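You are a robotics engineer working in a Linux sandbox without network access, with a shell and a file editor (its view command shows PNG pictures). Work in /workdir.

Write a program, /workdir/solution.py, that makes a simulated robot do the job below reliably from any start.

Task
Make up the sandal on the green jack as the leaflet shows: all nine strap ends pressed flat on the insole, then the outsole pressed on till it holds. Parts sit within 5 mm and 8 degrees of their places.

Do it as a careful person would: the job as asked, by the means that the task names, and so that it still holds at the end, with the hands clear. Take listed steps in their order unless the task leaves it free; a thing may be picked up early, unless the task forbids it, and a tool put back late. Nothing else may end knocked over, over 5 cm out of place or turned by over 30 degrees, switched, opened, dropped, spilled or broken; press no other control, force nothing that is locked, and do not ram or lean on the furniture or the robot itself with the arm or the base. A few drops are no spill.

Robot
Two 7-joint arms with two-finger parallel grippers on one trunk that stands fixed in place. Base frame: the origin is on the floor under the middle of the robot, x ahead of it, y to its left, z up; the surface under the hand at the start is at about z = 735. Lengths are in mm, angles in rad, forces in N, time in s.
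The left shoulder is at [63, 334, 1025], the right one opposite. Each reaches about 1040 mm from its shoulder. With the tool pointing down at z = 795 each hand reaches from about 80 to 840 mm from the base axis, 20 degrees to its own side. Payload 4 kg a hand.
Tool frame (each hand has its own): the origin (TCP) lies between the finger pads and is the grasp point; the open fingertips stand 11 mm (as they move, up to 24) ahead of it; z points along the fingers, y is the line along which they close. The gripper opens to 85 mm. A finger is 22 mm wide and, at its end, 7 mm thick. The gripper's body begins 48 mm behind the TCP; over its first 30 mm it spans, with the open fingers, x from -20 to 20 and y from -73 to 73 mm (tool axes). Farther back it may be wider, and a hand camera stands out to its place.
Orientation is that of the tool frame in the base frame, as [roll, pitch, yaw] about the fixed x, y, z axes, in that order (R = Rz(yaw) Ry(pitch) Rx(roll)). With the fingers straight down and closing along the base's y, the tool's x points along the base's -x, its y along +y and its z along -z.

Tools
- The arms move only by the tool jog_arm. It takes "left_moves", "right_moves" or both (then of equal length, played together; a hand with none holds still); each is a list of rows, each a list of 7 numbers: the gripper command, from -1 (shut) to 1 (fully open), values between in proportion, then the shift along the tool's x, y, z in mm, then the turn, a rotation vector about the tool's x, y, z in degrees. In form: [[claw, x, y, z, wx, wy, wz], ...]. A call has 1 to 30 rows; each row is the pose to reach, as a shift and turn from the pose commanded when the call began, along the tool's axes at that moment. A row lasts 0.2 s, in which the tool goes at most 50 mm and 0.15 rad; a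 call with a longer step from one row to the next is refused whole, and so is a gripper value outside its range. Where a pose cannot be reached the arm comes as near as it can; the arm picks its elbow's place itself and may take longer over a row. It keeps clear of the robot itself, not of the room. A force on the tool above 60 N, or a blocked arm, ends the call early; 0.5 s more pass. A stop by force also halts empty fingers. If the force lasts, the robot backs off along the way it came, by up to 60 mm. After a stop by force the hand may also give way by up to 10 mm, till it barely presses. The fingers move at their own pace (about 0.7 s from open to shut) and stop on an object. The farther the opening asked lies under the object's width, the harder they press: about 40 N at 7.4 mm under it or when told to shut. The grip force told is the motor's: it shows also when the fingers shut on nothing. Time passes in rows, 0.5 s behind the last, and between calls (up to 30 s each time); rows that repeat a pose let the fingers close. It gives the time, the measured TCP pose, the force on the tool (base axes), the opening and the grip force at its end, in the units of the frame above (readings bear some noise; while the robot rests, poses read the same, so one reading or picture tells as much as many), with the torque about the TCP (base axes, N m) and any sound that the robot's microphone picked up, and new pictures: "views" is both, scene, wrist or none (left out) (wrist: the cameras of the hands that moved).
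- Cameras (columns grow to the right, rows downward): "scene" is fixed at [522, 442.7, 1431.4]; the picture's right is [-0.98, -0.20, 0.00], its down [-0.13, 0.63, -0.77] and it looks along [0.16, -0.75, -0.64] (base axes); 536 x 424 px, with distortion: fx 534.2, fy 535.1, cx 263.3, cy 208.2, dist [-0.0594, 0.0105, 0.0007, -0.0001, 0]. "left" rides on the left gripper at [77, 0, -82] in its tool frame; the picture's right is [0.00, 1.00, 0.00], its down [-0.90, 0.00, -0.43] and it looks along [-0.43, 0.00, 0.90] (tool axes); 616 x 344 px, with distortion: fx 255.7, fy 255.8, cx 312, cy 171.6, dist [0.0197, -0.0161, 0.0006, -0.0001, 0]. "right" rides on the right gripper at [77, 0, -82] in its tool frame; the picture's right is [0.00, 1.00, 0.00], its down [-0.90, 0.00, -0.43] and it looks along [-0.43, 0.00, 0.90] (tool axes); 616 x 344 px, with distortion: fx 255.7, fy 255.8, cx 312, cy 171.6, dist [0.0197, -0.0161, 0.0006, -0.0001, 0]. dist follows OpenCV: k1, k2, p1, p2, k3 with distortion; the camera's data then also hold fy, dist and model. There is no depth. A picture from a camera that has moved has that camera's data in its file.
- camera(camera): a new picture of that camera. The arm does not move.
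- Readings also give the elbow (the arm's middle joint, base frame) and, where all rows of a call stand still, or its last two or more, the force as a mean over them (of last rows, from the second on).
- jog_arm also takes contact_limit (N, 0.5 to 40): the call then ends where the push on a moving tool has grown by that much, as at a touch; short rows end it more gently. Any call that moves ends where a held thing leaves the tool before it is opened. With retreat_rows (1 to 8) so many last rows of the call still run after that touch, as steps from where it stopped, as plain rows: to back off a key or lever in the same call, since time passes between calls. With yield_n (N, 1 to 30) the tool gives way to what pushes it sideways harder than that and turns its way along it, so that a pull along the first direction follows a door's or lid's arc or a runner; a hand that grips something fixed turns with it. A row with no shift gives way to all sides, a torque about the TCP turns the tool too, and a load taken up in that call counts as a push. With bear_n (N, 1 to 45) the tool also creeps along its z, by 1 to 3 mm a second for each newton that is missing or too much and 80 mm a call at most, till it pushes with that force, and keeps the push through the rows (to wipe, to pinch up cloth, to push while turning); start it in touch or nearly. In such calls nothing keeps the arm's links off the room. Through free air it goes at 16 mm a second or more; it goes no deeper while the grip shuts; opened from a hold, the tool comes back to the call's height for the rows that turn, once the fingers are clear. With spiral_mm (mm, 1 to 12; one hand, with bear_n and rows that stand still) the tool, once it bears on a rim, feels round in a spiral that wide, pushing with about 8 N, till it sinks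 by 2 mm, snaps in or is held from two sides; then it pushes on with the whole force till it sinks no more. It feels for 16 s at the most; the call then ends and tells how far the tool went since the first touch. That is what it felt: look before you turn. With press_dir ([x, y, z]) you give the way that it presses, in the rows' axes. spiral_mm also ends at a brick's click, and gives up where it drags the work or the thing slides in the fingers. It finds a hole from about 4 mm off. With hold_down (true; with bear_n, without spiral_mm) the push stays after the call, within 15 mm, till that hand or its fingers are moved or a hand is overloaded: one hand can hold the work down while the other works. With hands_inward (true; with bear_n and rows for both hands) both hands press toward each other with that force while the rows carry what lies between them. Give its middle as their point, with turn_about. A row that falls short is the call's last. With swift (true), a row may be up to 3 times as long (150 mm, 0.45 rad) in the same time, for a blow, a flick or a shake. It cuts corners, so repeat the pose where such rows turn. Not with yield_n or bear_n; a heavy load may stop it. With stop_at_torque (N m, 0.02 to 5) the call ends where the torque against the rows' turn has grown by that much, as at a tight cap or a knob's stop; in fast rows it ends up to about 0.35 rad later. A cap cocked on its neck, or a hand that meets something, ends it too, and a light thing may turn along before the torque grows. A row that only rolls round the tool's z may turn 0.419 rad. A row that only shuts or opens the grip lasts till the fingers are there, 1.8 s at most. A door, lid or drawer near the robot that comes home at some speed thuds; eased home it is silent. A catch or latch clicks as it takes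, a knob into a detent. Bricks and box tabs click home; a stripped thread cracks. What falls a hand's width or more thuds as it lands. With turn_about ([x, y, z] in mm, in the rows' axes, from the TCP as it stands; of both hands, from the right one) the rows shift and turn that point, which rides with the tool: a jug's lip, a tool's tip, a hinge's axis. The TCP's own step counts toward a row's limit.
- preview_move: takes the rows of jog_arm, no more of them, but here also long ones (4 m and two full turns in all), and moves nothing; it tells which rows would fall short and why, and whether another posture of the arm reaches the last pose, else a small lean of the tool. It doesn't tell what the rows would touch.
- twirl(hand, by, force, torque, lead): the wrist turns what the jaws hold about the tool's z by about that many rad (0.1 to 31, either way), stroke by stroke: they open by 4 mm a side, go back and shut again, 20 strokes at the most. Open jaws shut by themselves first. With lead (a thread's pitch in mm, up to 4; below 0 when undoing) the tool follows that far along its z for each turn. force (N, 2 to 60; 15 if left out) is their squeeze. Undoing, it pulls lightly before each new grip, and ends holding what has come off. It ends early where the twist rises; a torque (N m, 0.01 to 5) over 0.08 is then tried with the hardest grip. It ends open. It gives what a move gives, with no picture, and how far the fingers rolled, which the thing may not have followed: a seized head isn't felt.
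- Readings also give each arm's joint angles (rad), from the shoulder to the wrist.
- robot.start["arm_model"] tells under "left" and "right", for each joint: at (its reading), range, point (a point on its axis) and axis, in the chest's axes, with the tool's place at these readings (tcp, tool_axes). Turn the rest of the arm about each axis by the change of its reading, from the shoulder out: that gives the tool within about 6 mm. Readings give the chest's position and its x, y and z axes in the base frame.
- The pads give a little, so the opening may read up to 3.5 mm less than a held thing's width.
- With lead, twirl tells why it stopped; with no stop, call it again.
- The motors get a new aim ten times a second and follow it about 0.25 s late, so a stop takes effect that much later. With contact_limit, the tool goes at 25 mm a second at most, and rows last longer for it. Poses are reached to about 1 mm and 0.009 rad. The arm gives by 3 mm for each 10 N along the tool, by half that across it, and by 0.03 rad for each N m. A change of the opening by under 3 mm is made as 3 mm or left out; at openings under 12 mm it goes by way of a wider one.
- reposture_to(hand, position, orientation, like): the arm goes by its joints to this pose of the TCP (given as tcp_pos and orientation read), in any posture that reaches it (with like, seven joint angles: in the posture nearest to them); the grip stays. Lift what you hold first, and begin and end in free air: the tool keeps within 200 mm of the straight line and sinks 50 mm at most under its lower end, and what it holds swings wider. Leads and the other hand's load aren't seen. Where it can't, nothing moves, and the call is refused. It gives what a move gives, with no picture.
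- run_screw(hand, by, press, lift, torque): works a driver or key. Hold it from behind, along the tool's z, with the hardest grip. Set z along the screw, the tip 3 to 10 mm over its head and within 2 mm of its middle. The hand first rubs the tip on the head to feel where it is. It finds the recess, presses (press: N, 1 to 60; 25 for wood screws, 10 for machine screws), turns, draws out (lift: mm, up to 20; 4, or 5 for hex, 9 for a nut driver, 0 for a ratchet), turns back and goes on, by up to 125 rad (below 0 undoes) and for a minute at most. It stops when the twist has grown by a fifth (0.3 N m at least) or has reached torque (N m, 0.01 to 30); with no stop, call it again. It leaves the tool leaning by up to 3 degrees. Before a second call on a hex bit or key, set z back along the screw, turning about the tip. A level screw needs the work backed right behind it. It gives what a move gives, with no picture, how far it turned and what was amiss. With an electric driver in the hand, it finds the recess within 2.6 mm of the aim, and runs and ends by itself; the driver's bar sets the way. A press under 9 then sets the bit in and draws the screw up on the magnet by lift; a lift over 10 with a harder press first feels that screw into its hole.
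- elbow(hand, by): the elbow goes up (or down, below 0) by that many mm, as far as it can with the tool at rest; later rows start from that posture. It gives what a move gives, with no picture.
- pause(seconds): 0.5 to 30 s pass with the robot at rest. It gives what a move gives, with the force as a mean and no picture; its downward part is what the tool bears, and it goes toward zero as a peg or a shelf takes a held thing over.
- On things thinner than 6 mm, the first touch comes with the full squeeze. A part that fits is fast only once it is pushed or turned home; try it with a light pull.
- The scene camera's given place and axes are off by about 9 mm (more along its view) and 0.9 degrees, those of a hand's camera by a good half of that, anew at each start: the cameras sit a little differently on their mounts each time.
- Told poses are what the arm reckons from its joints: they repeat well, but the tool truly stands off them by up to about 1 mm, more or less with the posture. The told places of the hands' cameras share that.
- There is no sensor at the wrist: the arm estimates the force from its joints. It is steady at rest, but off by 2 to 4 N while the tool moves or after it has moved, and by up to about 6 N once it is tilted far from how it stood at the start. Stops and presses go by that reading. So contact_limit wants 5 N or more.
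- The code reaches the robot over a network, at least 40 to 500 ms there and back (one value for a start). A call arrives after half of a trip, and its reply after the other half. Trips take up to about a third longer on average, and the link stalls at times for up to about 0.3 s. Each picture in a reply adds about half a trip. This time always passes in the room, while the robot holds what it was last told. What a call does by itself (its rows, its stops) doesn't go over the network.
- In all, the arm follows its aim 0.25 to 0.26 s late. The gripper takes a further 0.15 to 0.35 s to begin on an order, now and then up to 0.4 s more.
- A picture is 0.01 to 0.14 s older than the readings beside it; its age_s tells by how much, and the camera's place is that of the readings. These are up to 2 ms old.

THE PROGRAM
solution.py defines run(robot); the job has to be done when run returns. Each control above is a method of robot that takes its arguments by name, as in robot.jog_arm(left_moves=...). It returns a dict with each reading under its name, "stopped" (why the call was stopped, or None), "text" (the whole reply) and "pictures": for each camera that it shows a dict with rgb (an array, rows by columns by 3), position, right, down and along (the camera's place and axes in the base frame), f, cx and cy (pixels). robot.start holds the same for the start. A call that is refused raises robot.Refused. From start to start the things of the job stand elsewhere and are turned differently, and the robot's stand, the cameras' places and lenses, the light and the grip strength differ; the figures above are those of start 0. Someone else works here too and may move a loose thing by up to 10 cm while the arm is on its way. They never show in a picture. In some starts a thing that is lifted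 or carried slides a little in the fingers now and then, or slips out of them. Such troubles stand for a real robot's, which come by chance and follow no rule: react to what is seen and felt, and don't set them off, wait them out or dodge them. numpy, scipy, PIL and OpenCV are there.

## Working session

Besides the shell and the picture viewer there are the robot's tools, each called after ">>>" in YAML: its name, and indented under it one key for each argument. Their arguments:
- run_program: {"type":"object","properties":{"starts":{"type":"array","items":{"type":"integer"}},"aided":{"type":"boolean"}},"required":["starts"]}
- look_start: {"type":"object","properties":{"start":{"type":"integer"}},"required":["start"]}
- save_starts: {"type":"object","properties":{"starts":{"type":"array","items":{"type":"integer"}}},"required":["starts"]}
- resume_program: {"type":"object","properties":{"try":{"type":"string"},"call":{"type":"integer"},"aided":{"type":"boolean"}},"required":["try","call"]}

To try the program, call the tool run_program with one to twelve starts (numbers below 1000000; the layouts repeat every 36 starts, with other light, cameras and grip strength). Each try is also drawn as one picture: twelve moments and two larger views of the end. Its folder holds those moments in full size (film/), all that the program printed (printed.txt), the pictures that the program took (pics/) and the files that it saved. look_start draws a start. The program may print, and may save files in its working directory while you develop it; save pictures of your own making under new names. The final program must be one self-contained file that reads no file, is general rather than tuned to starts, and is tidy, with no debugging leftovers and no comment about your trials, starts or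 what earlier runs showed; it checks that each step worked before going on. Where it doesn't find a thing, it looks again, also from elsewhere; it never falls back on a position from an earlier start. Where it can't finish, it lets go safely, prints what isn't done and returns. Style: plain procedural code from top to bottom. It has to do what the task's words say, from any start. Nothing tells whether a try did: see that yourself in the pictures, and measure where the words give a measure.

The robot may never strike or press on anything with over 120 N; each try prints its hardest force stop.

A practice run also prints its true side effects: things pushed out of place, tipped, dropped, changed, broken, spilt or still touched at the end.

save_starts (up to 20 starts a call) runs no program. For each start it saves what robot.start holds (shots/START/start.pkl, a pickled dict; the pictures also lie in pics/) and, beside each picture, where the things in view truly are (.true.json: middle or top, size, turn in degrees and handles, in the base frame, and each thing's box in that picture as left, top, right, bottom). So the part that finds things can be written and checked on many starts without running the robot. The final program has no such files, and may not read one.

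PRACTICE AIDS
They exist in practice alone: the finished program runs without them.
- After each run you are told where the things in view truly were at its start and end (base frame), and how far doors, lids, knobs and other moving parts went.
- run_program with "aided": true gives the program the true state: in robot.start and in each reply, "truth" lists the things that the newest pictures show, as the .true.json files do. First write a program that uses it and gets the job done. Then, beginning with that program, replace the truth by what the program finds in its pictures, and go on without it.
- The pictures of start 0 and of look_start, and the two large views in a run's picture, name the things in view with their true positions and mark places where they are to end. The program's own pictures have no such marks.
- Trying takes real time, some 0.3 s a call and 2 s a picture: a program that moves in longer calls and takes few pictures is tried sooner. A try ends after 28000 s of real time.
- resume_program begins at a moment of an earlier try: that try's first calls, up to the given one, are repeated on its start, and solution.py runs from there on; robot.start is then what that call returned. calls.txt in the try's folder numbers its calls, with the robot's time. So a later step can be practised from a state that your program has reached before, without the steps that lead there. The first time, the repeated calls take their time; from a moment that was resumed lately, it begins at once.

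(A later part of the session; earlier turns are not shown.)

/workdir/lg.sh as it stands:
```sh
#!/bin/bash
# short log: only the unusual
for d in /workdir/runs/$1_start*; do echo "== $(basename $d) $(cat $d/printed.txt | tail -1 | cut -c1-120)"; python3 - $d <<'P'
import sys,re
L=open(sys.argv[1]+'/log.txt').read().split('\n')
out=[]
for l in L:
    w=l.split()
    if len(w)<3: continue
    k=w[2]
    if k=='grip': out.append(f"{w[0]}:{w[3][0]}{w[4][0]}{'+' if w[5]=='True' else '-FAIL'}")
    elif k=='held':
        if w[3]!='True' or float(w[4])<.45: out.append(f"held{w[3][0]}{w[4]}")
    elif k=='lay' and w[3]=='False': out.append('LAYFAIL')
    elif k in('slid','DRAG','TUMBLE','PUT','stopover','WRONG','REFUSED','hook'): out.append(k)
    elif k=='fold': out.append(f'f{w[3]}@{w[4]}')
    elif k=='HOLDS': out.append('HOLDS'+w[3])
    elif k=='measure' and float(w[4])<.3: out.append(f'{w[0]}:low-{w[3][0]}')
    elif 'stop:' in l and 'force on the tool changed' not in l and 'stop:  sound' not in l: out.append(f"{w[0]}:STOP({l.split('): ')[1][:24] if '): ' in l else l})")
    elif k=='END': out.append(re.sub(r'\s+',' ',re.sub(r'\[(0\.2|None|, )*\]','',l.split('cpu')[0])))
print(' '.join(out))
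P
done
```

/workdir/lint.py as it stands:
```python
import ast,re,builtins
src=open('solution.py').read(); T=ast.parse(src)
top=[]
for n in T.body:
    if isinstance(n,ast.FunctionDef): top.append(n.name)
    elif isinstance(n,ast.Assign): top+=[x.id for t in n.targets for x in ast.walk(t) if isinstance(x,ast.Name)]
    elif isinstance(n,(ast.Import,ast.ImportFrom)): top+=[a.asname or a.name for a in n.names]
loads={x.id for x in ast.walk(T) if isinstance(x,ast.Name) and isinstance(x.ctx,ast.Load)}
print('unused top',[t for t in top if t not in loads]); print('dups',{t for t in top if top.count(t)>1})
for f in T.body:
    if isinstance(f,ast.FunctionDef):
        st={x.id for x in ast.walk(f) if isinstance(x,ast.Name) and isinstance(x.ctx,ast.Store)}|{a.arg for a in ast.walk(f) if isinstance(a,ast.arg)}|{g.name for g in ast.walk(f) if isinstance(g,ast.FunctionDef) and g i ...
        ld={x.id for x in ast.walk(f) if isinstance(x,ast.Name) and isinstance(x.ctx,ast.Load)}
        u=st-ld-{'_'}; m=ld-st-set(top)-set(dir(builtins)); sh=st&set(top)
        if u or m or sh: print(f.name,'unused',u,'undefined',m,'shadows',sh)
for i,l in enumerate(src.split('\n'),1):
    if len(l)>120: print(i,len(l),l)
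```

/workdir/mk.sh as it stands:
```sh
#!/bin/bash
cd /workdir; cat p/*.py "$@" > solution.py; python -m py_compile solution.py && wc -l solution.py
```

>>> run_program:
  starts: [3055,3046,3056,3057,3058,3059,3060,3061,3062,3063]
  aided: true

```text
start 3055: the program ran to its end; ended at 515 s after 293 calls; force stops 0; side effects: none; picture: runs/054_start3055/film.png
truly, at the start (base frame, mm): moulded upper middle [471.0, -41.0, 781.0], turned 20.0 degrees; drilled last middle [619.0, -328.0, 786.0], turned -27.0 degrees; cemented insole middle [747.0, -349.0, 749.0], turned -91.0 degrees; filled outsole middle [788.0, -130.0, 742.0], turned 104.0 degrees; third strap end middle [514.0, 11.0, 822.0], turned to 125.0 degrees (shut 0.0, open 125.0); fourth strap end middle [540.0, -6.0, 822.0], turned to 125.0 degrees (shut 0.0, open 125.0); second strap end middle [489.0, 6.0, 822.0], turned to 125.0 degrees (shut 0.0, open 125.0); fifth strap end middle [536.0, -36.0, 822.0], turned to 125.0 degrees (shut 0.0, open 125.0); first strap end middle [468.0, -2.0, 822.0], turned to 125.0 degrees (shut 0.0, open 125.0); sixth strap end middle [521.0, -56.0, 822.0], turned to 125.0 degrees (shut 0.0, open 125.0); seventh strap end middle [499.0, -68.0, 822.0], turned to 125.0 degrees (shut 0.0, open 125.0); ninth strap end middle [435.0, -19.0, 823.0], turned to 125.0 degrees (shut 0.0, open 125.0); eighth strap end middle [457.0, -79.0, 823.0], turned to 125.0 degrees (shut 0.0, open 125.0); left footbed middle [578.0, -504.0, 750.0], turned -4.0 degrees; peg block middle [598.0, -318.0, 753.0], turned -27.0 degrees; rib rest middle [578.0, -504.0, 741.0], turned -4.0 degrees
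truly, at the end (base frame, mm): moulded upper middle [633.0, -209.0, 819.0], turned -3.0 degrees; drilled last middle [632.0, -206.0, 816.0], turned -3.0 degrees; cemented insole middle [632.0, -209.0, 850.0], turned -3.0 degrees; filled outsole middle [632.0, -209.0, 860.0], turned -4.0 degrees; left footbed middle [578.0, -504.0, 750.0], turned -4.0 degrees; left tread sole middle [572.0, -604.0, 742.0], turned -4.0 degrees; peg block middle [598.0, -319.0, 753.0], turned -26.0 degrees
truly, parts that move: third strap end turns from 0 (shut) to 125 (open) degrees: 125 at the start, -0.6 to 125 on the way, 0.2 at the end; fourth strap end turns from 0 (shut) to 125 (open) degrees: 125 at the start, -0.7 to 125 on the way, 0.2 at the end; second strap end turns from 0 (shut) to 125 (open) degrees: 125 at the start, -0.6 to 125 on the way, 0.2 at the end; fifth strap end turns from 0 (shut) to 125 (open) degrees: 125 at the start, -0.5 to 125 on the way, 0.2 at the end; first strap end turns from 0 (shut) to 125 (open) degrees: 125 at the start, -1.1 to 125 on the way, 0.2 at the end; sixth strap end turns from 0 (shut) to 125 (open) degrees: 125 at the start, -0.5 to 125 on the way, 0.2 at the end; seventh strap end turns from 0 (shut) to 125 (open) degrees: 125 at the start, -0.5 to 125 on the way, 0.2 at the end; ninth strap end turns from 0 (shut) to 125 (open) degrees: 125 at the start, -0.7 to 125 on the way, 0.2 at the end
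The sandal is made up.

start 3046: the program ran to its end; ended at 620 s after 337 calls; force stops 0; side effects: none; picture: runs/054_start3046/film.png
truly, at the start (base frame, mm): moulded upper middle [600.0, 24.0, 769.0], turned -55.0 degrees; drilled last middle [613.0, -325.0, 786.0], turned -24.0 degrees; cemented insole middle [749.0, -337.0, 749.0], turned -85.0 degrees; filled outsole middle [710.0, 27.0, 742.0], turned 116.0 degrees; eighth strap end middle [560.0, 28.0, 811.0], turned to 125.0 degrees (shut 0.0, open 125.0); ninth strap end middle [613.0, 64.0, 811.0], turned to 125.0 degrees (shut 0.0, open 125.0); seventh strap end middle [581.0, -10.0, 810.0], turned to 125.0 degrees (shut 0.0, open 125.0); sixth strap end middle [599.0, -28.0, 810.0], turned to 125.0 degrees (shut 0.0, open 125.0); first strap end middle [638.0, 37.0, 810.0], turned to 125.0 degrees (shut 0.0, open 125.0); second strap end middle [651.0, 18.0, 810.0], turned to 125.0 degrees (shut 0.0, open 125.0); fifth strap end middle [622.0, -37.0, 810.0], turned to 125.0 degrees (shut 0.0, open 125.0); third strap end middle [661.0, -4.0, 810.0], turned to 125.0 degrees (shut 0.0, open 125.0); fourth strap end middle [652.0, -34.0, 810.0], turned to 125.0 degrees (shut 0.0, open 125.0); polishing cloth middle [554.0, 269.0, 755.0], its own corners [[529.0, 387.0, 738.0], [552.0, 286.0, 736.0], [647.0, 164.0, 736.0], [507.0, 308.0, 748.0]], 20% lying open; toe rest middle [562.0, -61.0, 753.0], turned 12.0 degrees; peg block middle [591.0, -317.0, 753.0], turned -24.0 degrees
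truly, at the end (base frame, mm): moulded upper middle [611.0, -169.0, 819.0], turned 2.0 degrees; drilled last middle [609.0, -168.0, 816.0], turned 2.0 degrees; cemented insole middle [610.0, -168.0, 850.0], turned 3.0 degrees; filled outsole middle [610.0, -168.0, 860.0], turned 2.0 degrees; left footbed middle [581.0, -469.0, 750.0], turned 1.0 degrees; rib rest middle [581.0, -469.0, 741.0], turned 1.0 degrees; left tread sole middle [584.0, -569.0, 742.0], turned 1.0 degrees; punch rack middle [385.0, 816.0, 746.0], turned -89.0 degrees; polishing cloth middle [554.0, 269.0, 755.0], its own corners [[529.0, 387.0, 738.0], [552.0, 286.0, 736.0], [647.0, 164.0, 736.0], [507.0, 308.0, 748.0]], 20% lying open; peg block middle [591.0, -317.0, 753.0], turned -23.0 degrees
truly, parts that move: eighth strap end turns from 0 (shut) to 125 (open) degrees: 125 at the start, -0.6 to 125.6 on the way, 0.2 at the end; ninth strap end turns from 0 (shut) to 125 (open) degrees: 125 at the start, -0 to 125 on the way, 0.2 at the end; seventh strap end turns from 0 (shut) to 125 (open) degrees: 125 at the start, -0.4 to 125 on the way, 0.2 at the end; sixth strap end turns from 0 (shut) to 125 (open) degrees: 125 at the start, -0.5 to 125 on the way, 0.2 at the end; first strap end turns from 0 (shut) to 125 (open) degrees: 125 at the start, -0.5 to 125 on the way, 0.2 at the end; second strap end turns from 0 (shut) to 125 (open) degrees: 125 at the start, -0.4 to 125 on the way, 0.2 at the end; fifth strap end turns from 0 (shut) to 125 (open) degrees: 125 at the start, -0.4 to 125 on the way, 0.2 at the end; third strap end turns from 0 (shut) to 125 (open) degrees: 125 at the start, -0.1 to 125 on the way, 0.2 at the end
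The sandal is made up.

start 3056: the program ran to its end; ended at 609 s after 345 calls; force stops 0; side effects: none; picture: runs/054_start3056/film.png
truly, at the start (base frame, mm): moulded upper middle [646.0, 91.0, 769.0], turned -2.0 degrees; drilled last middle [760.0, -78.0, 786.0], turned 7.0 degrees; cemented insole middle [921.0, -35.0, 749.0], turned -67.0 degrees; filled outsole middle [804.0, 253.0, 742.0], turned -58.0 degrees; ninth strap end middle [621.0, 126.0, 811.0], turned to 125.0 degrees (shut 0.0, open 125.0); eighth strap end middle [619.0, 61.0, 811.0], turned to 125.0 degrees (shut 0.0, open 125.0); first strap end middle [658.0, 129.0, 810.0], turned to 125.0 degrees (shut 0.0, open 125.0); second strap end middle [681.0, 129.0, 810.0], turned to 125.0 degrees (shut 0.0, open 125.0); seventh strap end middle [662.0, 56.0, 810.0], turned to 125.0 degrees (shut 0.0, open 125.0); third strap end middle [705.0, 123.0, 810.0], turned to 125.0 degrees (shut 0.0, open 125.0); sixth strap end middle [687.0, 60.0, 810.0], turned to 125.0 degrees (shut 0.0, open 125.0); polishing cloth middle [488.0, 412.0, 755.0], its own corners [[409.0, 502.0, 738.0], [478.0, 426.0, 736.0], [621.0, 367.0, 736.0], [428.0, 423.0, 748.0]], 20% lying open; fifth strap end middle [708.0, 73.0, 810.0], turned to 125.0 degrees (shut 0.0, open 125.0); fourth strap end middle [724.0, 99.0, 810.0], turned to 125.0 degrees (shut 0.0, open 125.0); toe rest middle [663.0, 156.0, 753.0], turned -4.0 degrees
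truly, at the end (base frame, mm): moulded upper middle [753.0, 56.0, 819.0], turned 31.0 degrees; drilled last middle [751.0, 58.0, 816.0], turned 31.0 degrees; filled outsole middle [752.0, 56.0, 860.0], turned 32.0 degrees; polishing cloth middle [488.0, 412.0, 755.0], its own corners [[409.0, 502.0, 738.0], [478.0, 426.0, 736.0], [621.0, 367.0, 736.0], [428.0, 423.0, 748.0]], 20% lying open; wax stick middle [501.0, 654.0, 764.0], turned -59.0 degrees; cream jar middle [465.0, 714.0, 755.0], turned 121.0 degrees; shoe brush middle [414.0, 800.0, 752.0], turned -59.0 degrees
truly, parts that move: ninth strap end turns from 0 (shut) to 125 (open) degrees: 125 at the start, -0.3 to 125 on the way, 0.2 at the end; eighth strap end turns from 0 (shut) to 125 (open) degrees: 125 at the start, -0.5 to 125 on the way, 0.2 at the end; first strap end turns from 0 (shut) to 125 (open) degrees: 125 at the start, -0.8 to 125 on the way, 0.2 at the end; second strap end turns from 0 (shut) to 125 (open) degrees: 125 at the start, -0.5 to 125 on the way, 0.2 at the end; seventh strap end turns from 0 (shut) to 125 (open) degrees: 125 at the start, -0.6 to 125 on the way, 0.2 at the end; third strap end turns from 0 (shut) to 125 (open) degrees: 125 at the start, -0.5 to 125 on the way, 0.2 at the end; sixth strap end turns from 0 (shut) to 125 (open) degrees: 125 at the start, -0.6 to 125 on the way, 0.2 at the end; fifth strap end turns from 0 (shut) to 125 (open) degrees: 125 at the start, -0.4 to 125 on the way, 0.2 at the end
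The sandal is made up.

start 3057: the program ran to its end; ended at 564 s after 312 calls; force stops 0; side effects: none; picture: runs/054_start3057/film.png
truly, at the start (base frame, mm): moulded upper middle [652.0, 102.0, 763.0], turned 148.0 degrees; drilled last middle [714.0, -289.0, 786.0], turned 21.0 degrees; cemented insole middle [799.0, -98.0, 749.0], turned -80.0 degrees; filled outsole middle [766.0, 92.0, 742.0], turned 91.0 degrees; third strap end middle [610.0, 156.0, 801.0], turned to 125.0 degrees (shut 0.0, open 125.0); second strap end middle [629.0, 141.0, 809.0], turned to 125.0 degrees (shut 0.0, open 125.0); first strap end middle [649.0, 129.0, 812.0], turned to 125.0 degrees (shut 0.0, open 125.0); fourth strap end middle [602.0, 172.0, 776.0], turned to 125.0 degrees (shut 0.0, open 125.0); ninth strap end middle [681.0, 112.0, 814.0], turned to 125.0 degrees (shut 0.0, open 125.0); polishing cloth middle [527.0, 278.0, 755.0], its own corners [[479.0, 388.0, 738.0], [521.0, 294.0, 736.0], [639.0, 193.0, 736.0], [473.0, 306.0, 748.0]], 20% lying open; fifth strap end middle [623.0, 172.0, 754.0], turned to 125.0 degrees (shut 0.0, open 125.0); sixth strap end middle [645.0, 164.0, 745.0], turned to 125.0 degrees (shut 0.0, open 125.0); seventh strap end middle [667.0, 153.0, 745.0], turned to 125.0 degrees (shut 0.0, open 125.0)
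truly, at the end (base frame, mm): moulded upper middle [668.0, -141.0, 819.0], turned 12.0 degrees; drilled last middle [666.0, -139.0, 816.0], turned 13.0 degrees; cemented insole middle [666.0, -139.0, 850.0], turned 12.0 degrees; filled outsole middle [666.0, -139.0, 860.0], turned 12.0 degrees; polishing cloth middle [527.0, 278.0, 755.0], its own corners [[479.0, 388.0, 738.0], [521.0, 294.0, 736.0], [639.0, 193.0, 736.0], [473.0, 306.0, 748.0]], 20% lying open
truly, parts that move: third strap end turns from 0 (shut) to 125 (open) degrees: 125 at the start, -0.2 to 125 on the way, 0.2 at the end; second strap end turns from 0 (shut) to 125 (open) degrees: 125 at the start, -0.5 to 125 on the way, 0.2 at the end; first strap end turns from 0 (shut) to 125 (open) degrees: 125 at the start, -0.5 to 125 on the way, 0.2 at the end; fourth strap end turns from 0 (shut) to 125 (open) degrees: 125 at the start, -0.5 to 125 on the way, 0.2 at the end; ninth strap end turns from 0 (shut) to 125 (open) degrees: 125 at the start, -0.4 to 125 on the way, 0.2 at the end; fifth strap end turns from 0 (shut) to 125 (open) degrees: 125 at the start, -0.5 to 125 on the way, 0.2 at the end; sixth strap end turns from 0 (shut) to 125 (open) degrees: 125 at the start, -0.6 to 125 on the way, 0.2 at the end; seventh strap end turns from 0 (shut) to 125 (open) degrees: 125 at the start, -0.5 to 125 on the way, 0.2 at the end
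The sandal is made up.

start 3058: the program ran to its end; ended at 631 s after 311 calls; force stops 0; side effects: none; picture: runs/054_start3058/film.png
truly, at the start (base frame, mm): moulded upper middle [648.0, -132.0, 781.0], turned -35.0 degrees; drilled last middle [658.0, -426.0, 786.0], turned -21.0 degrees; cemented insole middle [804.0, -341.0, 749.0], turned -95.0 degrees; filled outsole middle [830.0, -133.0, 742.0], turned -85.0 degrees; ninth strap end middle [645.0, -90.0, 823.0], turned to 125.0 degrees (shut 0.0, open 125.0); eighth strap end middle [608.0, -143.0, 823.0], turned to 125.0 degrees (shut 0.0, open 125.0); first strap end middle [678.0, -107.0, 822.0], turned to 125.0 degrees (shut 0.0, open 125.0); second strap end middle [697.0, -120.0, 822.0], turned to 125.0 degrees (shut 0.0, open 125.0); seventh strap end middle [642.0, -171.0, 822.0], turned to 125.0 degrees (shut 0.0, open 125.0); third strap end middle [715.0, -138.0, 822.0], turned to 125.0 degrees (shut 0.0, open 125.0); sixth strap end middle [665.0, -181.0, 822.0], turned to 125.0 degrees (shut 0.0, open 125.0); fifth strap end middle [689.0, -182.0, 822.0], turned to 125.0 degrees (shut 0.0, open 125.0); fourth strap end middle [716.0, -168.0, 822.0], turned to 125.0 degrees (shut 0.0, open 125.0); toe rest middle [682.0, -110.0, 753.0], turned 2.0 degrees; polishing cloth middle [688.0, 200.0, 755.0], its own corners [[684.0, 321.0, 738.0], [689.0, 218.0, 736.0], [761.0, 81.0, 736.0], [648.0, 247.0, 748.0]], 20% lying open; peg block middle [636.0, -418.0, 753.0], turned -21.0 degrees
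truly, at the end (base frame, mm): moulded upper middle [666.0, -243.0, 819.0], turned -8.0 degrees; drilled last middle [665.0, -240.0, 816.0], turned -8.0 degrees; cemented insole middle [665.0, -241.0, 850.0], turned -8.0 degrees; filled outsole middle [665.0, -241.0, 860.0], turned -8.0 degrees; left footbed middle [584.0, -531.0, 750.0], turned -9.0 degrees; rib rest middle [584.0, -531.0, 741.0], turned -9.0 degrees; left tread sole middle [569.0, -630.0, 742.0], turned -9.0 degrees; peg block middle [636.0, -418.0, 753.0], turned -21.0 degrees
truly, parts that move: ninth strap end turns from 0 (shut) to 125 (open) degrees: 125 at the start, -0.5 to 125 on the way, 0.2 at the end; eighth strap end turns from 0 (shut) to 125 (open) degrees: 125 at the start, -0.3 to 125 on the way, 0.2 at the end; first strap end turns from 0 (shut) to 125 (open) degrees: 125 at the start, -0.6 to 125 on the way, 0.2 at the end; second strap end turns from 0 (shut) to 125 (open) degrees: 125 at the start, -0.4 to 125 on the way, 0.2 at the end; seventh strap end turns from 0 (shut) to 125 (open) degrees: 125 at the start, -0.5 to 125 on the way, 0.2 at the end; third strap end turns from 0 (shut) to 125 (open) degrees: 125 at the start, -0.3 to 125 on the way, 0.2 at the end; sixth strap end turns from 0 (shut) to 125 (open) degrees: 125 at the start, -0.6 to 125 on the way, 0.2 at the end; fifth strap end turns from 0 (shut) to 125 (open) degrees: 125 at the start, -0.5 to 125 on the way, 0.2 at the end
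The sandal is made up.

start 3059: the program ran to its end; ended at 579 s after 311 calls; force stops 0; side effects: none; picture: runs/054_start3059/film.png
truly, at the start (base frame, mm): moulded upper middle [616.0, 9.0, 769.0], turned 142.0 degrees; drilled last middle [683.0, -251.0, 786.0], turned -26.0 degrees; cemented insole middle [812.0, -174.0, 749.0], turned -94.0 degrees; filled outsole middle [688.0, 48.0, 742.0], turned -83.0 degrees; fourth strap end middle [550.0, 48.0, 810.0], turned to 125.0 degrees (shut 0.0, open 125.0); fifth strap end middle [577.0, 61.0, 810.0], turned to 125.0 degrees (shut 0.0, open 125.0); third strap end middle [550.0, 18.0, 810.0], turned to 125.0 degrees (shut 0.0, open 125.0); ninth strap end middle [617.0, -33.0, 811.0], turned to 125.0 degrees (shut 0.0, open 125.0); first strap end middle [585.0, -15.0, 810.0], turned to 125.0 degrees (shut 0.0, open 125.0); sixth strap end middle [602.0, 59.0, 810.0], turned to 125.0 degrees (shut 0.0, open 125.0); peg block middle [662.0, -242.0, 753.0], turned -26.0 degrees; second strap end middle [567.0, -1.0, 810.0], turned to 125.0 degrees (shut 0.0, open 125.0); seventh strap end middle [624.0, 47.0, 810.0], turned to 125.0 degrees (shut 0.0, open 125.0); left footbed middle [642.0, -402.0, 750.0], turned 5.0 degrees; toe rest middle [507.0, 67.0, 753.0], turned 7.0 degrees; rib rest middle [641.0, -402.0, 741.0], turned 5.0 degrees
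truly, at the end (base frame, mm): moulded upper middle [653.0, -102.0, 819.0], turned 5.0 degrees; drilled last middle [651.0, -99.0, 816.0], turned 5.0 degrees; filled outsole middle [650.0, -101.0, 860.0], turned 6.0 degrees; polishing cloth middle [567.0, 334.0, 755.0], its own corners [[535.0, 449.0, 738.0], [564.0, 351.0, 736.0], [667.0, 235.0, 736.0], [517.0, 369.0, 748.0]], 20% lying open; left tread sole middle [651.0, -501.0, 742.0], turned 5.0 degrees; left footbed middle [642.0, -402.0, 750.0], turned 5.0 degrees; rib rest middle [641.0, -402.0, 741.0], turned 5.0 degrees; wax stick middle [683.0, 546.0, 764.0], turned -85.0 degrees; cream jar middle [677.0, 615.0, 755.0], turned 95.0 degrees
truly, parts that move: fourth strap end turns from 0 (shut) to 125 (open) degrees: 125 at the start, -0.3 to 125 on the way, 0.2 at the end; fifth strap end turns from 0 (shut) to 125 (open) degrees: 125 at the start, -0.5 to 125 on the way, 0.2 at the end; third strap end turns from 0 (shut) to 125 (open) degrees: 125 at the start, -0.3 to 125 on the way, 0.2 at the end; ninth strap end turns from 0 (shut) to 125 (open) degrees: 125 at the start, -0.2 to 125 on the way, 0.2 at the end; first strap end turns from 0 (shut) to 125 (open) degrees: 125 at the start, -0.6 to 125 on the way, 0.2 at the end; sixth strap end turns from 0 (shut) to 125 (open) degrees: 125 at the start, -0.6 to 125 on the way, 0.2 at the end; second strap end turns from 0 (shut) to 125 (open) degrees: 125 at the start, -0.4 to 125.3 on the way, 0.2 at the end; seventh strap end turns from 0 (shut) to 125 (open) degrees: 125 at the start, -0.3 to 125 on the way, 0.2 at the end
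The sandal is made up.

start 3060: the program ran to its end; ended at 589 s after 313 calls; force stops 0; side effects: none; picture: runs/054_start3060/film.png
truly, at the start (base frame, mm): moulded upper middle [567.0, -36.0, 769.0], turned -157.0 degrees; drilled last middle [536.0, -341.0, 786.0], turned -38.0 degrees; cemented insole middle [759.0, -328.0, 749.0], turned -123.0 degrees; filled outsole middle [824.0, -131.0, 742.0], turned 102.0 degrees; eighth strap end middle [580.0, 2.0, 811.0], turned to 125.0 degrees (shut 0.0, open 125.0); seventh strap end middle [538.0, -10.0, 810.0], turned to 125.0 degrees (shut 0.0, open 125.0); sixth strap end middle [517.0, -24.0, 810.0], turned to 125.0 degrees (shut 0.0, open 125.0); fifth strap end middle [503.0, -45.0, 810.0], turned to 125.0 degrees (shut 0.0, open 125.0); ninth strap end middle [604.0, -57.0, 811.0], turned to 125.0 degrees (shut 0.0, open 125.0); first strap end middle [573.0, -75.0, 810.0], turned to 125.0 degrees (shut 0.0, open 125.0); fourth strap end middle [500.0, -75.0, 810.0], turned to 125.0 degrees (shut 0.0, open 125.0); second strap end middle [551.0, -84.0, 810.0], turned to 125.0 degrees (shut 0.0, open 125.0); third strap end middle [527.0, -90.0, 810.0], turned to 125.0 degrees (shut 0.0, open 125.0); toe rest middle [583.0, -103.0, 753.0], turned -16.0 degrees; peg block middle [517.0, -327.0, 753.0], turned -38.0 degrees; left footbed middle [593.0, -507.0, 750.0], turned -6.0 degrees
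truly, at the end (base frame, mm): moulded upper middle [661.0, -214.0, 819.0], turned -6.0 degrees; drilled last middle [660.0, -212.0, 816.0], turned -6.0 degrees; cemented insole middle [660.0, -212.0, 850.0], turned -5.0 degrees; filled outsole middle [660.0, -212.0, 860.0], turned -7.0 degrees; peg block middle [517.0, -327.0, 753.0], turned -38.0 degrees; left footbed middle [593.0, -507.0, 750.0], turned -6.0 degrees; rib rest middle [593.0, -507.0, 741.0], turned -6.0 degrees; left tread sole middle [583.0, -607.0, 742.0], turned -6.0 degrees; small punch middle [538.0, 775.0, 765.0], turned -96.0 degrees
truly, parts that move: eighth strap end turns from 0 (shut) to 125 (open) degrees: 125 at the start, -0.8 to 125 on the way, 0.2 at the end; seventh strap end turns from 0 (shut) to 125 (open) degrees: 125 at the start, -0.3 to 125 on the way, 0.2 at the end; sixth strap end turns from 0 (shut) to 125 (open) degrees: 125 at the start, -0.6 to 125 on the way, 0.2 at the end; fifth strap end turns from 0 (shut) to 125 (open) degrees: 125 at the start, -0.5 to 125 on the way, 0.2 at the end; ninth strap end turns from 0 (shut) to 125 (open) degrees: 125 at the start, -0.3 to 125 on the way, 0.2 at the end; first strap end turns from 0 (shut) to 125 (open) degrees: 125 at the start, -0.8 to 125 on the way, 0.2 at the end; fourth strap end turns from 0 (shut) to 125 (open) degrees: 125 at the start, -0.5 to 125 on the way, 0.2 at the end; second strap end turns from 0 (shut) to 125 (open) degrees: 125 at the start, -0.3 to 125 on the way, 0.2 at the end
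The sandal is made up.

start 3061: the program ran to its end; ended at 795 s after 446 calls; force stops 0; side effects: none; picture: runs/054_start3061/film.png
truly, at the start (base frame, mm): moulded upper middle [734.0, -162.0, 771.0], turned -117.0 degrees; drilled last middle [507.0, -213.0, 786.0], turned 27.0 degrees; cemented insole middle [793.0, -228.0, 749.0], turned -89.0 degrees; filled outsole middle [782.0, -6.0, 742.0], turned -88.0 degrees; polishing cloth middle [564.0, 314.0, 755.0], its own corners [[537.0, 432.0, 738.0], [561.0, 332.0, 736.0], [659.0, 211.0, 736.0], [516.0, 352.0, 748.0]], 20% lying open; toe rest middle [603.0, 27.0, 753.0], turned 2.0 degrees; peg block middle [487.0, -224.0, 753.0], turned 27.0 degrees; eighth strap end middle [723.0, -159.0, 828.0], turned to 125.0 degrees (shut 0.0, open 125.0); left footbed middle [604.0, -424.0, 750.0], turned 2.0 degrees; seventh strap end middle [702.0, -191.0, 807.0], turned to 125.0 degrees (shut 0.0, open 125.0); rib rest middle [604.0, -424.0, 741.0], turned 2.0 degrees
truly, at the end (base frame, mm): moulded upper middle [628.0, -124.0, 819.0], turned 2.0 degrees; drilled last middle [627.0, -122.0, 816.0], turned 2.0 degrees; cemented insole middle [627.0, -123.0, 850.0], turned 1.0 degrees; filled outsole middle [627.0, -123.0, 860.0], turned 1.0 degrees; left tread sole middle [608.0, -524.0, 742.0], turned 2.0 degrees; left footbed middle [604.0, -424.0, 750.0], turned 2.0 degrees; rib rest middle [604.0, -424.0, 741.0], turned 2.0 degrees; polishing cloth middle [564.0, 314.0, 755.0], its own corners [[537.0, 432.0, 738.0], [561.0, 332.0, 736.0], [659.0, 211.0, 736.0], [516.0, 352.0, 748.0]], 20% lying open; small punch middle [365.0, 838.0, 765.0], turned -88.0 degrees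; small punch middle [409.0, 840.0, 765.0], turned -88.0 degrees; peg block middle [486.0, -225.0, 753.0], turned 27.0 degrees; medium punch middle [453.0, 841.0, 765.0], turned -88.0 degrees; wax stick middle [690.0, 521.0, 764.0], turned -88.0 degrees
truly, parts that move: eighth strap end turns from 0 (shut) to 125 (open) degrees: 125 at the start, -0.6 to 125 on the way, 0.2 at the end; seventh strap end turns from 0 (shut) to 125 (open) degrees: 125 at the start, -0.6 to 125 on the way, 0.2 at the end; third strap end turns from 0 (shut) to 125 (open) degrees: 124.2 at the start, -0.2 to 124.3 on the way, 0.2 at the end; second strap end turns from 0 (shut) to 125 (open) degrees: 125 at the start, -0.4 to 125 on the way, 0.2 at the end; first strap end turns from 0 (shut) to 125 (open) degrees: 125 at the start, -0.8 to 125 on the way, 0.2 at the end; sixth strap end turns from 0 (shut) to 125 (open) degrees: 125 at the start, -0.7 to 125 on the way, 0.2 at the end; fifth strap end turns from 0 (shut) to 125 (open) degrees: 125 at the start, -0.5 to 125 on the way, 0.2 at the end; fourth strap end turns from 0 (shut) to 125 (open) degrees: 125 at the start, -0.5 to 125 on the way, 0.2 at the end
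The sandal is made up.

start 3062: the program ran to its end; ended at 583 s after 322 calls; force stops 0; side effects: none; picture: runs/054_start3062/film.png
truly, at the start (base frame, mm): moulded upper middle [534.0, 167.0, 769.0], turned -92.0 degrees; drilled last middle [574.0, -201.0, 786.0], turned -15.0 degrees; cemented insole middle [775.0, -104.0, 749.0], turned -98.0 degrees; filled outsole middle [708.0, 145.0, 742.0], turned -101.0 degrees; eighth strap end middle [504.0, 194.0, 811.0], turned to 125.0 degrees (shut 0.0, open 125.0); ninth strap end middle [569.0, 192.0, 811.0], turned to 125.0 degrees (shut 0.0, open 125.0); seventh strap end middle [499.0, 151.0, 810.0], turned to 125.0 degrees (shut 0.0, open 125.0); sixth strap end middle [503.0, 126.0, 810.0], turned to 125.0 degrees (shut 0.0, open 125.0); first strap end middle [572.0, 155.0, 810.0], turned to 125.0 degrees (shut 0.0, open 125.0); second strap end middle [572.0, 132.0, 810.0], turned to 125.0 degrees (shut 0.0, open 125.0); fifth strap end middle [516.0, 104.0, 810.0], turned to 125.0 degrees (shut 0.0, open 125.0); third strap end middle [567.0, 108.0, 810.0], turned to 125.0 degrees (shut 0.0, open 125.0); fourth strap end middle [542.0, 89.0, 810.0], turned to 125.0 degrees (shut 0.0, open 125.0); polishing cloth middle [486.0, 398.0, 755.0], its own corners [[438.0, 508.0, 738.0], [480.0, 414.0, 736.0], [598.0, 314.0, 736.0], [432.0, 426.0, 748.0]], 20% lying open; toe rest middle [553.0, 103.0, 753.0], turned 25.0 degrees; peg block middle [551.0, -196.0, 753.0], turned -15.0 degrees
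truly, at the end (base frame, mm): moulded upper middle [628.0, -22.0, 819.0], turned 13.0 degrees; drilled last middle [627.0, -20.0, 816.0], turned 13.0 degrees; cemented insole middle [626.0, -21.0, 850.0], turned 13.0 degrees; filled outsole middle [626.0, -21.0, 860.0], turned 13.0 degrees; polishing cloth middle [486.0, 398.0, 755.0], its own corners [[438.0, 508.0, 738.0], [480.0, 414.0, 736.0], [598.0, 314.0, 736.0], [432.0, 426.0, 748.0]], 20% lying open; wax stick middle [572.0, 624.0, 764.0], turned -77.0 degrees; cream jar middle [557.0, 692.0, 755.0], turned 103.0 degrees; shoe brush middle [534.0, 789.0, 752.0], turned -77.0 degrees
truly, parts that move: eighth strap end turns from 0 (shut) to 125 (open) degrees: 125 at the start, -0.4 to 127.2 on the way, 0.2 at the end; ninth strap end turns from 0 (shut) to 125 (open) degrees: 125 at the start, -0.1 to 125 on the way, 0.2 at the end; seventh strap end turns from 0 (shut) to 125 (open) degrees: 125 at the start, -0.3 to 125 on the way, 0.2 at the end; sixth strap end turns from 0 (shut) to 125 (open) degrees: 125 at the start, -0.6 to 125 on the way, 0.2 at the end; first strap end turns from 0 (shut) to 125 (open) degrees: 125 at the start, -0.4 to 125 on the way, 0.2 at the end; second strap end turns from 0 (shut) to 125 (open) degrees: 125 at the start, -0.4 to 125 on the way, 0.2 at the end; fifth strap end turns from 0 (shut) to 125 (open) degrees: 125 at the start, -0.8 to 125 on the way, 0.2 at the end; third strap end turns from 0 (shut) to 125 (open) degrees: 125 at the start, -0.4 to 125 on the way, 0.2 at the end
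The sandal is made up.

start 3063: the program ran to its end; ended at 600 s after 308 calls; force stops 0; side effects: none; picture: runs/054_start3063/film.png
truly, at the start (base frame, mm): moulded upper middle [444.0, -80.0, 769.0], turned -15.0 degrees; drilled last middle [531.0, -241.0, 786.0], turned 23.0 degrees; cemented insole middle [741.0, -267.0, 749.0], turned -51.0 degrees; filled outsole middle [785.0, -11.0, 742.0], turned 94.0 degrees; ninth strap end middle [428.0, -41.0, 811.0], turned to 125.0 degrees (shut 0.0, open 125.0); first strap end middle [464.0, -46.0, 810.0], turned to 125.0 degrees (shut 0.0, open 125.0); second strap end middle [486.0, -52.0, 810.0], turned to 125.0 degrees (shut 0.0, open 125.0); third strap end middle [509.0, -63.0, 810.0], turned to 125.0 degrees (shut 0.0, open 125.0); fourth strap end middle [521.0, -91.0, 810.0], turned to 125.0 degrees (shut 0.0, open 125.0); eighth strap end middle [411.0, -103.0, 811.0], turned to 125.0 degrees (shut 0.0, open 125.0); seventh strap end middle [451.0, -119.0, 810.0], turned to 125.0 degrees (shut 0.0, open 125.0); fifth strap end middle [500.0, -113.0, 810.0], turned to 125.0 degrees (shut 0.0, open 125.0); sixth strap end middle [476.0, -121.0, 810.0], turned to 125.0 degrees (shut 0.0, open 125.0); toe rest middle [507.0, -5.0, 753.0], turned 18.0 degrees; peg block middle [510.0, -251.0, 753.0], turned 23.0 degrees; polishing cloth middle [534.0, 323.0, 755.0], its own corners [[501.0, 438.0, 738.0], [531.0, 340.0, 736.0], [635.0, 225.0, 736.0], [484.0, 358.0, 748.0]], 20% lying open
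truly, at the end (base frame, mm): moulded upper middle [624.0, -111.0, 819.0], turned 6.0 degrees; drilled last middle [622.0, -109.0, 816.0], turned 6.0 degrees; cemented insole middle [622.0, -110.0, 850.0], turned 6.0 degrees; filled outsole middle [622.0, -110.0, 860.0], turned 6.0 degrees; polishing cloth middle [534.0, 323.0, 755.0], its own corners [[501.0, 438.0, 738.0], [531.0, 340.0, 736.0], [635.0, 225.0, 736.0], [484.0, 358.0, 748.0]], 20% lying open; left tread sole middle [626.0, -511.0, 742.0], turned 6.0 degrees; left footbed middle [616.0, -412.0, 750.0], turned 6.0 degrees; rib rest middle [616.0, -412.0, 741.0], turned 6.0 degrees; peg block middle [510.0, -251.0, 753.0], turned 23.0 degrees
truly, parts that move: ninth strap end turns from 0 (shut) to 125 (open) degrees: 125 at the start, -0 to 125 on the way, 0.2 at the end; first strap end turns from 0 (shut) to 125 (open) degrees: 125 at the start, -0.6 to 125 on the way, 0.2 at the end; second strap end turns from 0 (shut) to 125 (open) degrees: 125 at the start, -0.4 to 125 on the way, 0.2 at the end; third strap end turns from 0 (shut) to 125 (open) degrees: 125 at the start, -0.4 to 125 on the way, 0.2 at the end; fourth strap end turns from 0 (shut) to 125 (open) degrees: 125 at the start, -0.5 to 125 on the way, 0.2 at the end; eighth strap end turns from 0 (shut) to 125 (open) degrees: 125 at the start, -0.7 to 125 on the way, 0.2 at the end; seventh strap end turns from 0 (shut) to 125 (open) degrees: 125 at the start, -0.2 to 125 on the way, 0.2 at the end; fifth strap end turns from 0 (shut) to 125 (open) degrees: 125 at the start, -0.5 to 125 on the way, 0.2 at the end
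The sandal is made up.
```

```bash
cd /workdir && cp -r p p_054 && ./lg.sh 054 | cut -c1-330; grep -h "PLACED outsole" runs/054*/log.txt | awk '{$1=$1};1' | cut -c1-130
```

```text
== 054_start3046 The sandal is made up.
58:ur+ 93:lr+ 126:ir+ 229:ir+ slid 256:or+ 287:or+ 328:or+ HOLDSTrue 337 620s END u[ 7.6 -0.1 84.7 0.7] l[ 5.7 0.9 81.7 0.7] i[ 6.7 0.9 115.7 1.7] o[ 6.7 0.9 125.7 0.7] 
== 054_start3055 The sandal is made up.
60:ur+ 95:lr+ 128:ir+ 240:or+ 284:or+ HOLDSTrue 293 515s END u[ 6.1 -1.2 84.7 0.8] l[ 4.9 1.7 81.7 0.8] i[ 5.1 -1.2 115.7 0.8] o[ 5.1 -1.2 125.7 -0.2] 
== 054_start3056 The sandal is made up.
stopover stopover 60:il+ 96:ul+ 129:lr+ 163:ir+ 264:il+ slid 293:ol+ 322:STOP(the arm was blocked; the) 336:ol+ HOLDSTrue 345 609s END u[ 6.6 -2.1 84.7 0.3] l[ 5.9 0.7 81.7 0.3] i[ 5.8 -1.5 115.7 1.3] o[ 5.8 -1.5 125.7 1.3] 
== 054_start3057 The sandal is made up.
61:ul+ 96:lr+ 131:il+ 227:low-i 234:ir+ slid 261:or+ 291:STOP(the arm was blocked; the) 303:or+ HOLDSTrue 312 564s END u[ 6.9 -0.3 84.7 -0.5] l[ 5.4 2.1 81.7 0.5] i[ 5.4 2.1 115.7 -0.5] o[ 5.4 2.1 125.7 -0.5] 
== 054_start3058 The sandal is made up.
61:ur+ 95:lr+ 129:ir+ 228:ir+ slid 259:ol+ 302:ol+ HOLDSTrue 311 631s END u[ 7.2 -2.7 84.7 0.9] l[ 5.7 0.1 81.7 0.9] i[ 5.9 -0.9 115.7 0.9] o[ 5.9 -0.9 125.7 0.9] 
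== 054_start3059 The sandal is made up.
stopover 61:ul+ 96:lr+ stopover 130:ir+ 229:ir+ slid 259:ol+ 289:STOP(the arm was blocked; the) 302:ol+ HOLDSTrue 311 578s END u[ 8.9 -2.2 84.7 0. ] l[ 7.2 0.9 81.7 0. ] i[ 6. -1. 115.7 1. ] o[ 6. -1. 125.7 1. ] 
== 054_start3060 The sandal is made up.
stopover 58:ur+ 82:low-u 95:lr+ 129:ir+ 223:low-i 230:ir+ slid stopover 259:or+ 304:or+ HOLDSTrue 313 589s END u[ 7.7 -1.1 84.7 0.1] l[ 6.5 0.8 81.7 0.1] i[ 6.5 0.8 115.7 1.1] o[ 6.5 0.8 125.7 -0.9] 
== 054_start3061 The sandal is made up.
stopover 60:ur+ 96:lr+ 132:ir+ 231:ir+ slid 262:ol+ 306:ol+ HOLDSFalse stopover 327:ol+ 371:ir+ slid 398:or+ 437:or+ HOLDSTrue 446 795s END u[ 7.3 -1.9 84.7 -0.3] l[ 6.4 0.1 81.7 -0.3] i[ 6.4 -0.9 115.7 -1.3] o[ 6.4 -0.9 125.7 -1.3] 
== 054_start3062 The sandal is made up.
stopover 58:ur+ 91:lr+ stopover 126:ir+ 226:ir+ slid 241:ir+ slid 269:ol+ 300:STOP(the arm was blocked; the) 313:ol+ HOLDSTrue 322 583s END u[ 6.7 -2.1 84.7 0.2] l[ 6.2 0.1 81.7 0.2] i[ 5. -0.7 115.7 0.2] o[ 5. -0.7 125.7 0.2] 
== 054_start3063 The sandal is made up.
61:ur+ 95:lr+ 128:ir+ 230:ir+ slid 260:or+ 299:or+ HOLDSTrue 308 600s END u[ 8.4 -1.3 84.7 0.3] l[ 6.6 0.9 81.7 0.3] i[ 6.5 -0.1 115.7 0.3] o[ 6.5 -0.1 125.7 0.3] 
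311 563s PLACED outsole u[ 7.8 -1.3 85.1 0.8] l[ 5.7 0.9 81.7 0.7] i[ 8.6 -1.1 115.7 1.7] o[ 6.6 -0.1 126.7 0.7] [0.2, 0.2, 0.2, 0
265 461s PLACED outsole u[ 6.3 -1.4 85.1 1.1] l[ 4.9 1.7 81.7 0.8] i[ 4.1 -0.3 115.7 0.8] o[ 5. 0.7 126.7 0.8] [0.2, 0.2, 0.2, 0.2
318 555s PLACED outsole u[ 6.8 -1.6 85.1 0.6] l[ 5.1 1.2 81.7 1.3] i[ 5.9 0.7 115.7 0.3] o[ 5.9 0.7 126.7 0.3] [0.2, 0.2, 0.2, 0.2
285 509s PLACED outsole u[ 5.8 -0.9 85.1 -0.2] l[ 5.1 1.1 81.7 0.5] i[ 5.4 2.1 115.7 -0.5] o[ 5.1 1.1 126.7 -0.5] [0.2, 0.2, 0.2, 
282 558s PLACED outsole u[ 7.2 -1.4 85.1 1.7] l[ 4.6 0.9 81.7 0.9] i[ 6.7 0.2 115.7 0.9] o[ 6.7 0.2 126.7 0.9] [0.2, 0.2, 0.2, 0.2
282 511s PLACED outsole u[ 8.1 -1.3 85.1 -0. ] l[ 6.2 1. 81.7 0. ] i[ 6.2 1. 115.7 1. ] o[ 6.2 1. 126.7 1. ] [0.2, 0.2, 0.2, 0.2, 
284 532s PLACED outsole u[ 6.9 -1.7 85.1 -0.2] l[ 4.5 0.6 81.7 1.1] i[ 6.5 0.8 115.7 1.1] o[ 6.5 0.8 126.7 -0.9] [0.2, 0.2, None, 
284 512s PLACED outsole u[ 7.6 -2.3 85.2 0.6] l[ 6.2 0.9 81.7 -0.2] i[ 4.2 1. 115.7 -0.2] o[ 6.1 -1.1 125.7 -0.2] [0.2, 0.2, 0.2, 
420 741s PLACED outsole u[ 7.1 -2.8 84.8 -0.1] l[ 5.4 0.1 81.7 -0.3] i[ 5.4 -0.9 115.7 -1.3] o[ 5.3 -1.9 126.7 -0.3] [0.2, 0.2, 0.
294 517s PLACED outsole u[ 6.8 -1.3 85.1 0.5] l[ 5.2 0.3 81.7 1.2] i[ 6.2 0.1 115.7 0.2] o[ 6.2 0.1 126.7 0.2] [0.2, 0.2, 0.2, 0.2
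282 542s PLACED outsole u[ 7.4 -1.1 85.1 0.3] l[ 5.6 1. 81.7 0.3] i[ 6.5 -0.1 115.7 0.3] o[ 6.5 -0.1 126.7 0.3] [0.2, 0.2, 0.2, 0.
```

```bash
cd /workdir && awk '$1>=215 && $1<=312' runs/054_start3061/log.txt | grep -vE "search|presser" | awk '{$1=$1};1' | cut -c1-200
```

```text
219 407s FOLDED u[ 7.2 -3. 85.1 0.1] l[ 5.4 0.1 81.7 -0.3] i[ 5.4 -0.9 115.7 -1.3] [0.2, 0.2, 0.2, 0.2, 0.2, 0.2, 0.2, 0.2, 0.2]
225 415s measure insole 0.70 rel [ 4.2 -0.4 115.2 0.1 0.1 -0.8] err [-1.2 0.4 -0.5 0.1 0.1 0.5] tilt 0
231 426s grip insole right True score 0.72 gap 43.5 35.7 roll 0 pitch 0 yaw -0 flip 0 cost -1.2
232 426s held True 0.70 gap 43.5 rel [ 4.7 -0.8 114.7 0.1 0.5 -0.3] err [-0.6 0.1 -1. 0.1 0.5 -0. ] tilt 0
234 429s slid
242 441s measure insole 0.73 rel [ 5.7 -1.1 115.3 -0.2 0.2 0.2] err [-0.7 -0.2 -0.4 -0.2 0.2 0.5] tilt 0
242 441s PLACED insole u[ 7. -3.1 85.1 0.4] l[ 5.4 0.1 81.7 -0.3] i[ 6.4 -0.9 115.7 -0.3] [0.2, 0.2, 0.2, 0.2, 0.2, 0.2, 0.2, 0.2, 0.2]
249 457s measure insole 0.71 rel [ 5.2 -0.9 114.9 1.1 0.4 0.2] err [-2. -0.7 -0.8 1.1 0.4 0.3] tilt 0
255 466s measure outsole 0.93 rel [164.9 110.3 7.9 -1. -0.2 -89.8] err [ 0.6 -1.6 0.2 -1. -0.2 0.4] tilt 0
262 480s grip outsole left True score 0.83 gap 45.3 13.6 roll -0 pitch -40 yaw 6 flip 0 cost -0.2
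266 484s held True 0.71 gap 45.3 rel [163.5 109.1 188.4 -0.2 -0.6 -89.5] err [-0.2 -0.9 -0.3 -0.2 -0.6 -0.4] tilt 1
268 490s held True 0.59 gap 45.3 rel [ 7. -0.1 187.4 0.1 1.8 0.4] err [-0.2 0.1 -0.3 0.1 1.8 0.6] tilt 1
270 492s held True 0.66 gap 44.7 rel [ 5. -0.8 161.1 -0.1 -0.2 0.5] err [-1.2 0.3 0.4 -0.1 -0.2 0.6] tilt 2
274 496s held True 0.69 gap 56.7 rel [ 5.2 -0.9 132.2 0.1 -0.4 1.3] err [ 0. 0.2 -1.5 0.1 -0.4 0.5] tilt 1
276 500s lay True
284 512s measure outsole 0.86 rel [ 4.7 -1. 124.9 0.4 -0. -0.4] err [-1.4 0.1 -0.8 0.4 -0. -0.2] tilt 0
284 512s PLACED outsole u[ 7.6 -2.3 85.2 0.6] l[ 6.2 0.9 81.7 -0.2] i[ 4.2 1. 115.7 -0.2] o[ 6.1 -1.1 125.7 -0.2] [0.2, 0.2, 0.2, 0.2, 0.2, 0.2, 0.2, 0.2, 0.2]
290 525s bond/press_outsole/touch right stop: row 9 (right hand): the force on the tool changed by as much as was a sound: None F [0.4, 1.7, 2.0] at [617.1, -122.4, 892.6] gap 0.0
291 528s bond/press_outsole right stop: sound: None F [-0.4, 1.9, 46.4] at [616.1, -123.2, 892.2] gap 0.0
300 552s measure outsole 0.87 rel [ 4.5 -1.1 124.9 0.2 0. -0.5] err [-1.6 -0. -0.8 0.2 0. -0.3] tilt 0
306 561s grip outsole left True score 0.76 gap 58.5 35.8 roll -0 pitch -20 yaw -0 flip 0 cost -1.8
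```

```bash
cd /workdir && ./mk.sh && python lint.py && cp solution.py final_055.py && grep -nE "truth|pickle|open\(|LOG|TODO|imwrite|print\(" solution.py; grep -nE "#" solution.py | grep -v -- "-----" | cut -c1-170
```

```text
1595 solution.py
unused top ['run']
dups set()
run unused set() undefined {'trouble'} shadows set()
1586:                print("The sandal is made up.")
1591:        print(f"Stopped: {trouble}. Not done: {', '.join(to_do)}.")
1595:        print(f"The hands could not be taken away: {trouble}.")
18:world = {}  # the robot, its last reading, and what has been seen so far
67:# A shape has edges (point and tangent), a skin (mesh lines with normals, for the outlines of
68:# round parts), a voxel grid of its material with the distances to it, some points of its
69:# hull, and spots that show its colour. A sole's underside has edges and a colour of its own.
71:ROOM = 15  # distances are told up to this
85:PAD_TINT = (1.045, 1.0, 0.92)  # of the finger pads over a wooden top
87:# An outline is its heel x, its toe x, and values of y round it from the toe on.
116:# Straps in the leaflet's order: x and y of the fold, outward heading, width, end's length, foot z.
643:WRIST, ARM_REACH = 309.0, 715.0  # from the wrist to the TCP, and from the shoulder to the wrist
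644:CLEAR = TABLE + 150  # all that moves above this height passes over the work
833:# A grasp tells the tool's pose in a part's frame as it is taken, and as it is held once the pads have turned
834:# the part straight; also the openings on the way in and out, the widest one of a sound hold, and how awkward it is.
835:# A plan is a grasp with the hand that makes it and the seat that the part goes to.
840:         "insole": frame((5.8, 0, 115.2)), "outsole": frame((5.8, 0, 125.5))}  # on the jack
841:PIN, LEAFLET = (-25, 0, 0), 218  # the jack's pin, and how far behind the jack the leaflet leans back
842:# Width between the pads, and the openings on the way in, to let go, and to hold.
844:SIDEWAYS = (0.6, 0.6, 1.4, -0.2, 1.4, -0.2)  # the filler is off the outsole's middle; the soles' shift for each try
845:TIP_EDGE = (-11, 0, fingertip(0))  # the shut fingertips' edge that is lowest when the hand leans
901:    if name == "upper":  # by the two edges of a heel strap
997:AREA = (635, -100), (355, 440)  # the middle of the table's part that is searched, and how far round it
998:OVERVIEW = 380  # from how far it is viewed
999:# The agreement that makes a best match count. From CERTAIN times that, no other is looked for.
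1001:# How parts mostly lie: roll, pitch, and the height of their lowest point over the table.
1160:# How far a part may be off its seat over the pin: lengthwise, sideways, in height, and in angle.
1163:# How freely one picture may correct the way a part sits in the hand.
1165:DETOUR = 7  # how awkward it counts to set a part down on the way
1241:    shape = dict(shape, spots=np.zeros((0, 3)))  # at a slant, glare hides the colour
1290:        if name == "outsole" and look_at_held(hand):  # the foam may shift as it springs back
1454:    height -= np.interp(hinge[0], (20, 60), (0, 2))  # the last gives a little toward the toe
1543:    if distance < 4.2 and angle < 6:  # as it takes, the outsole draws the insole along
```

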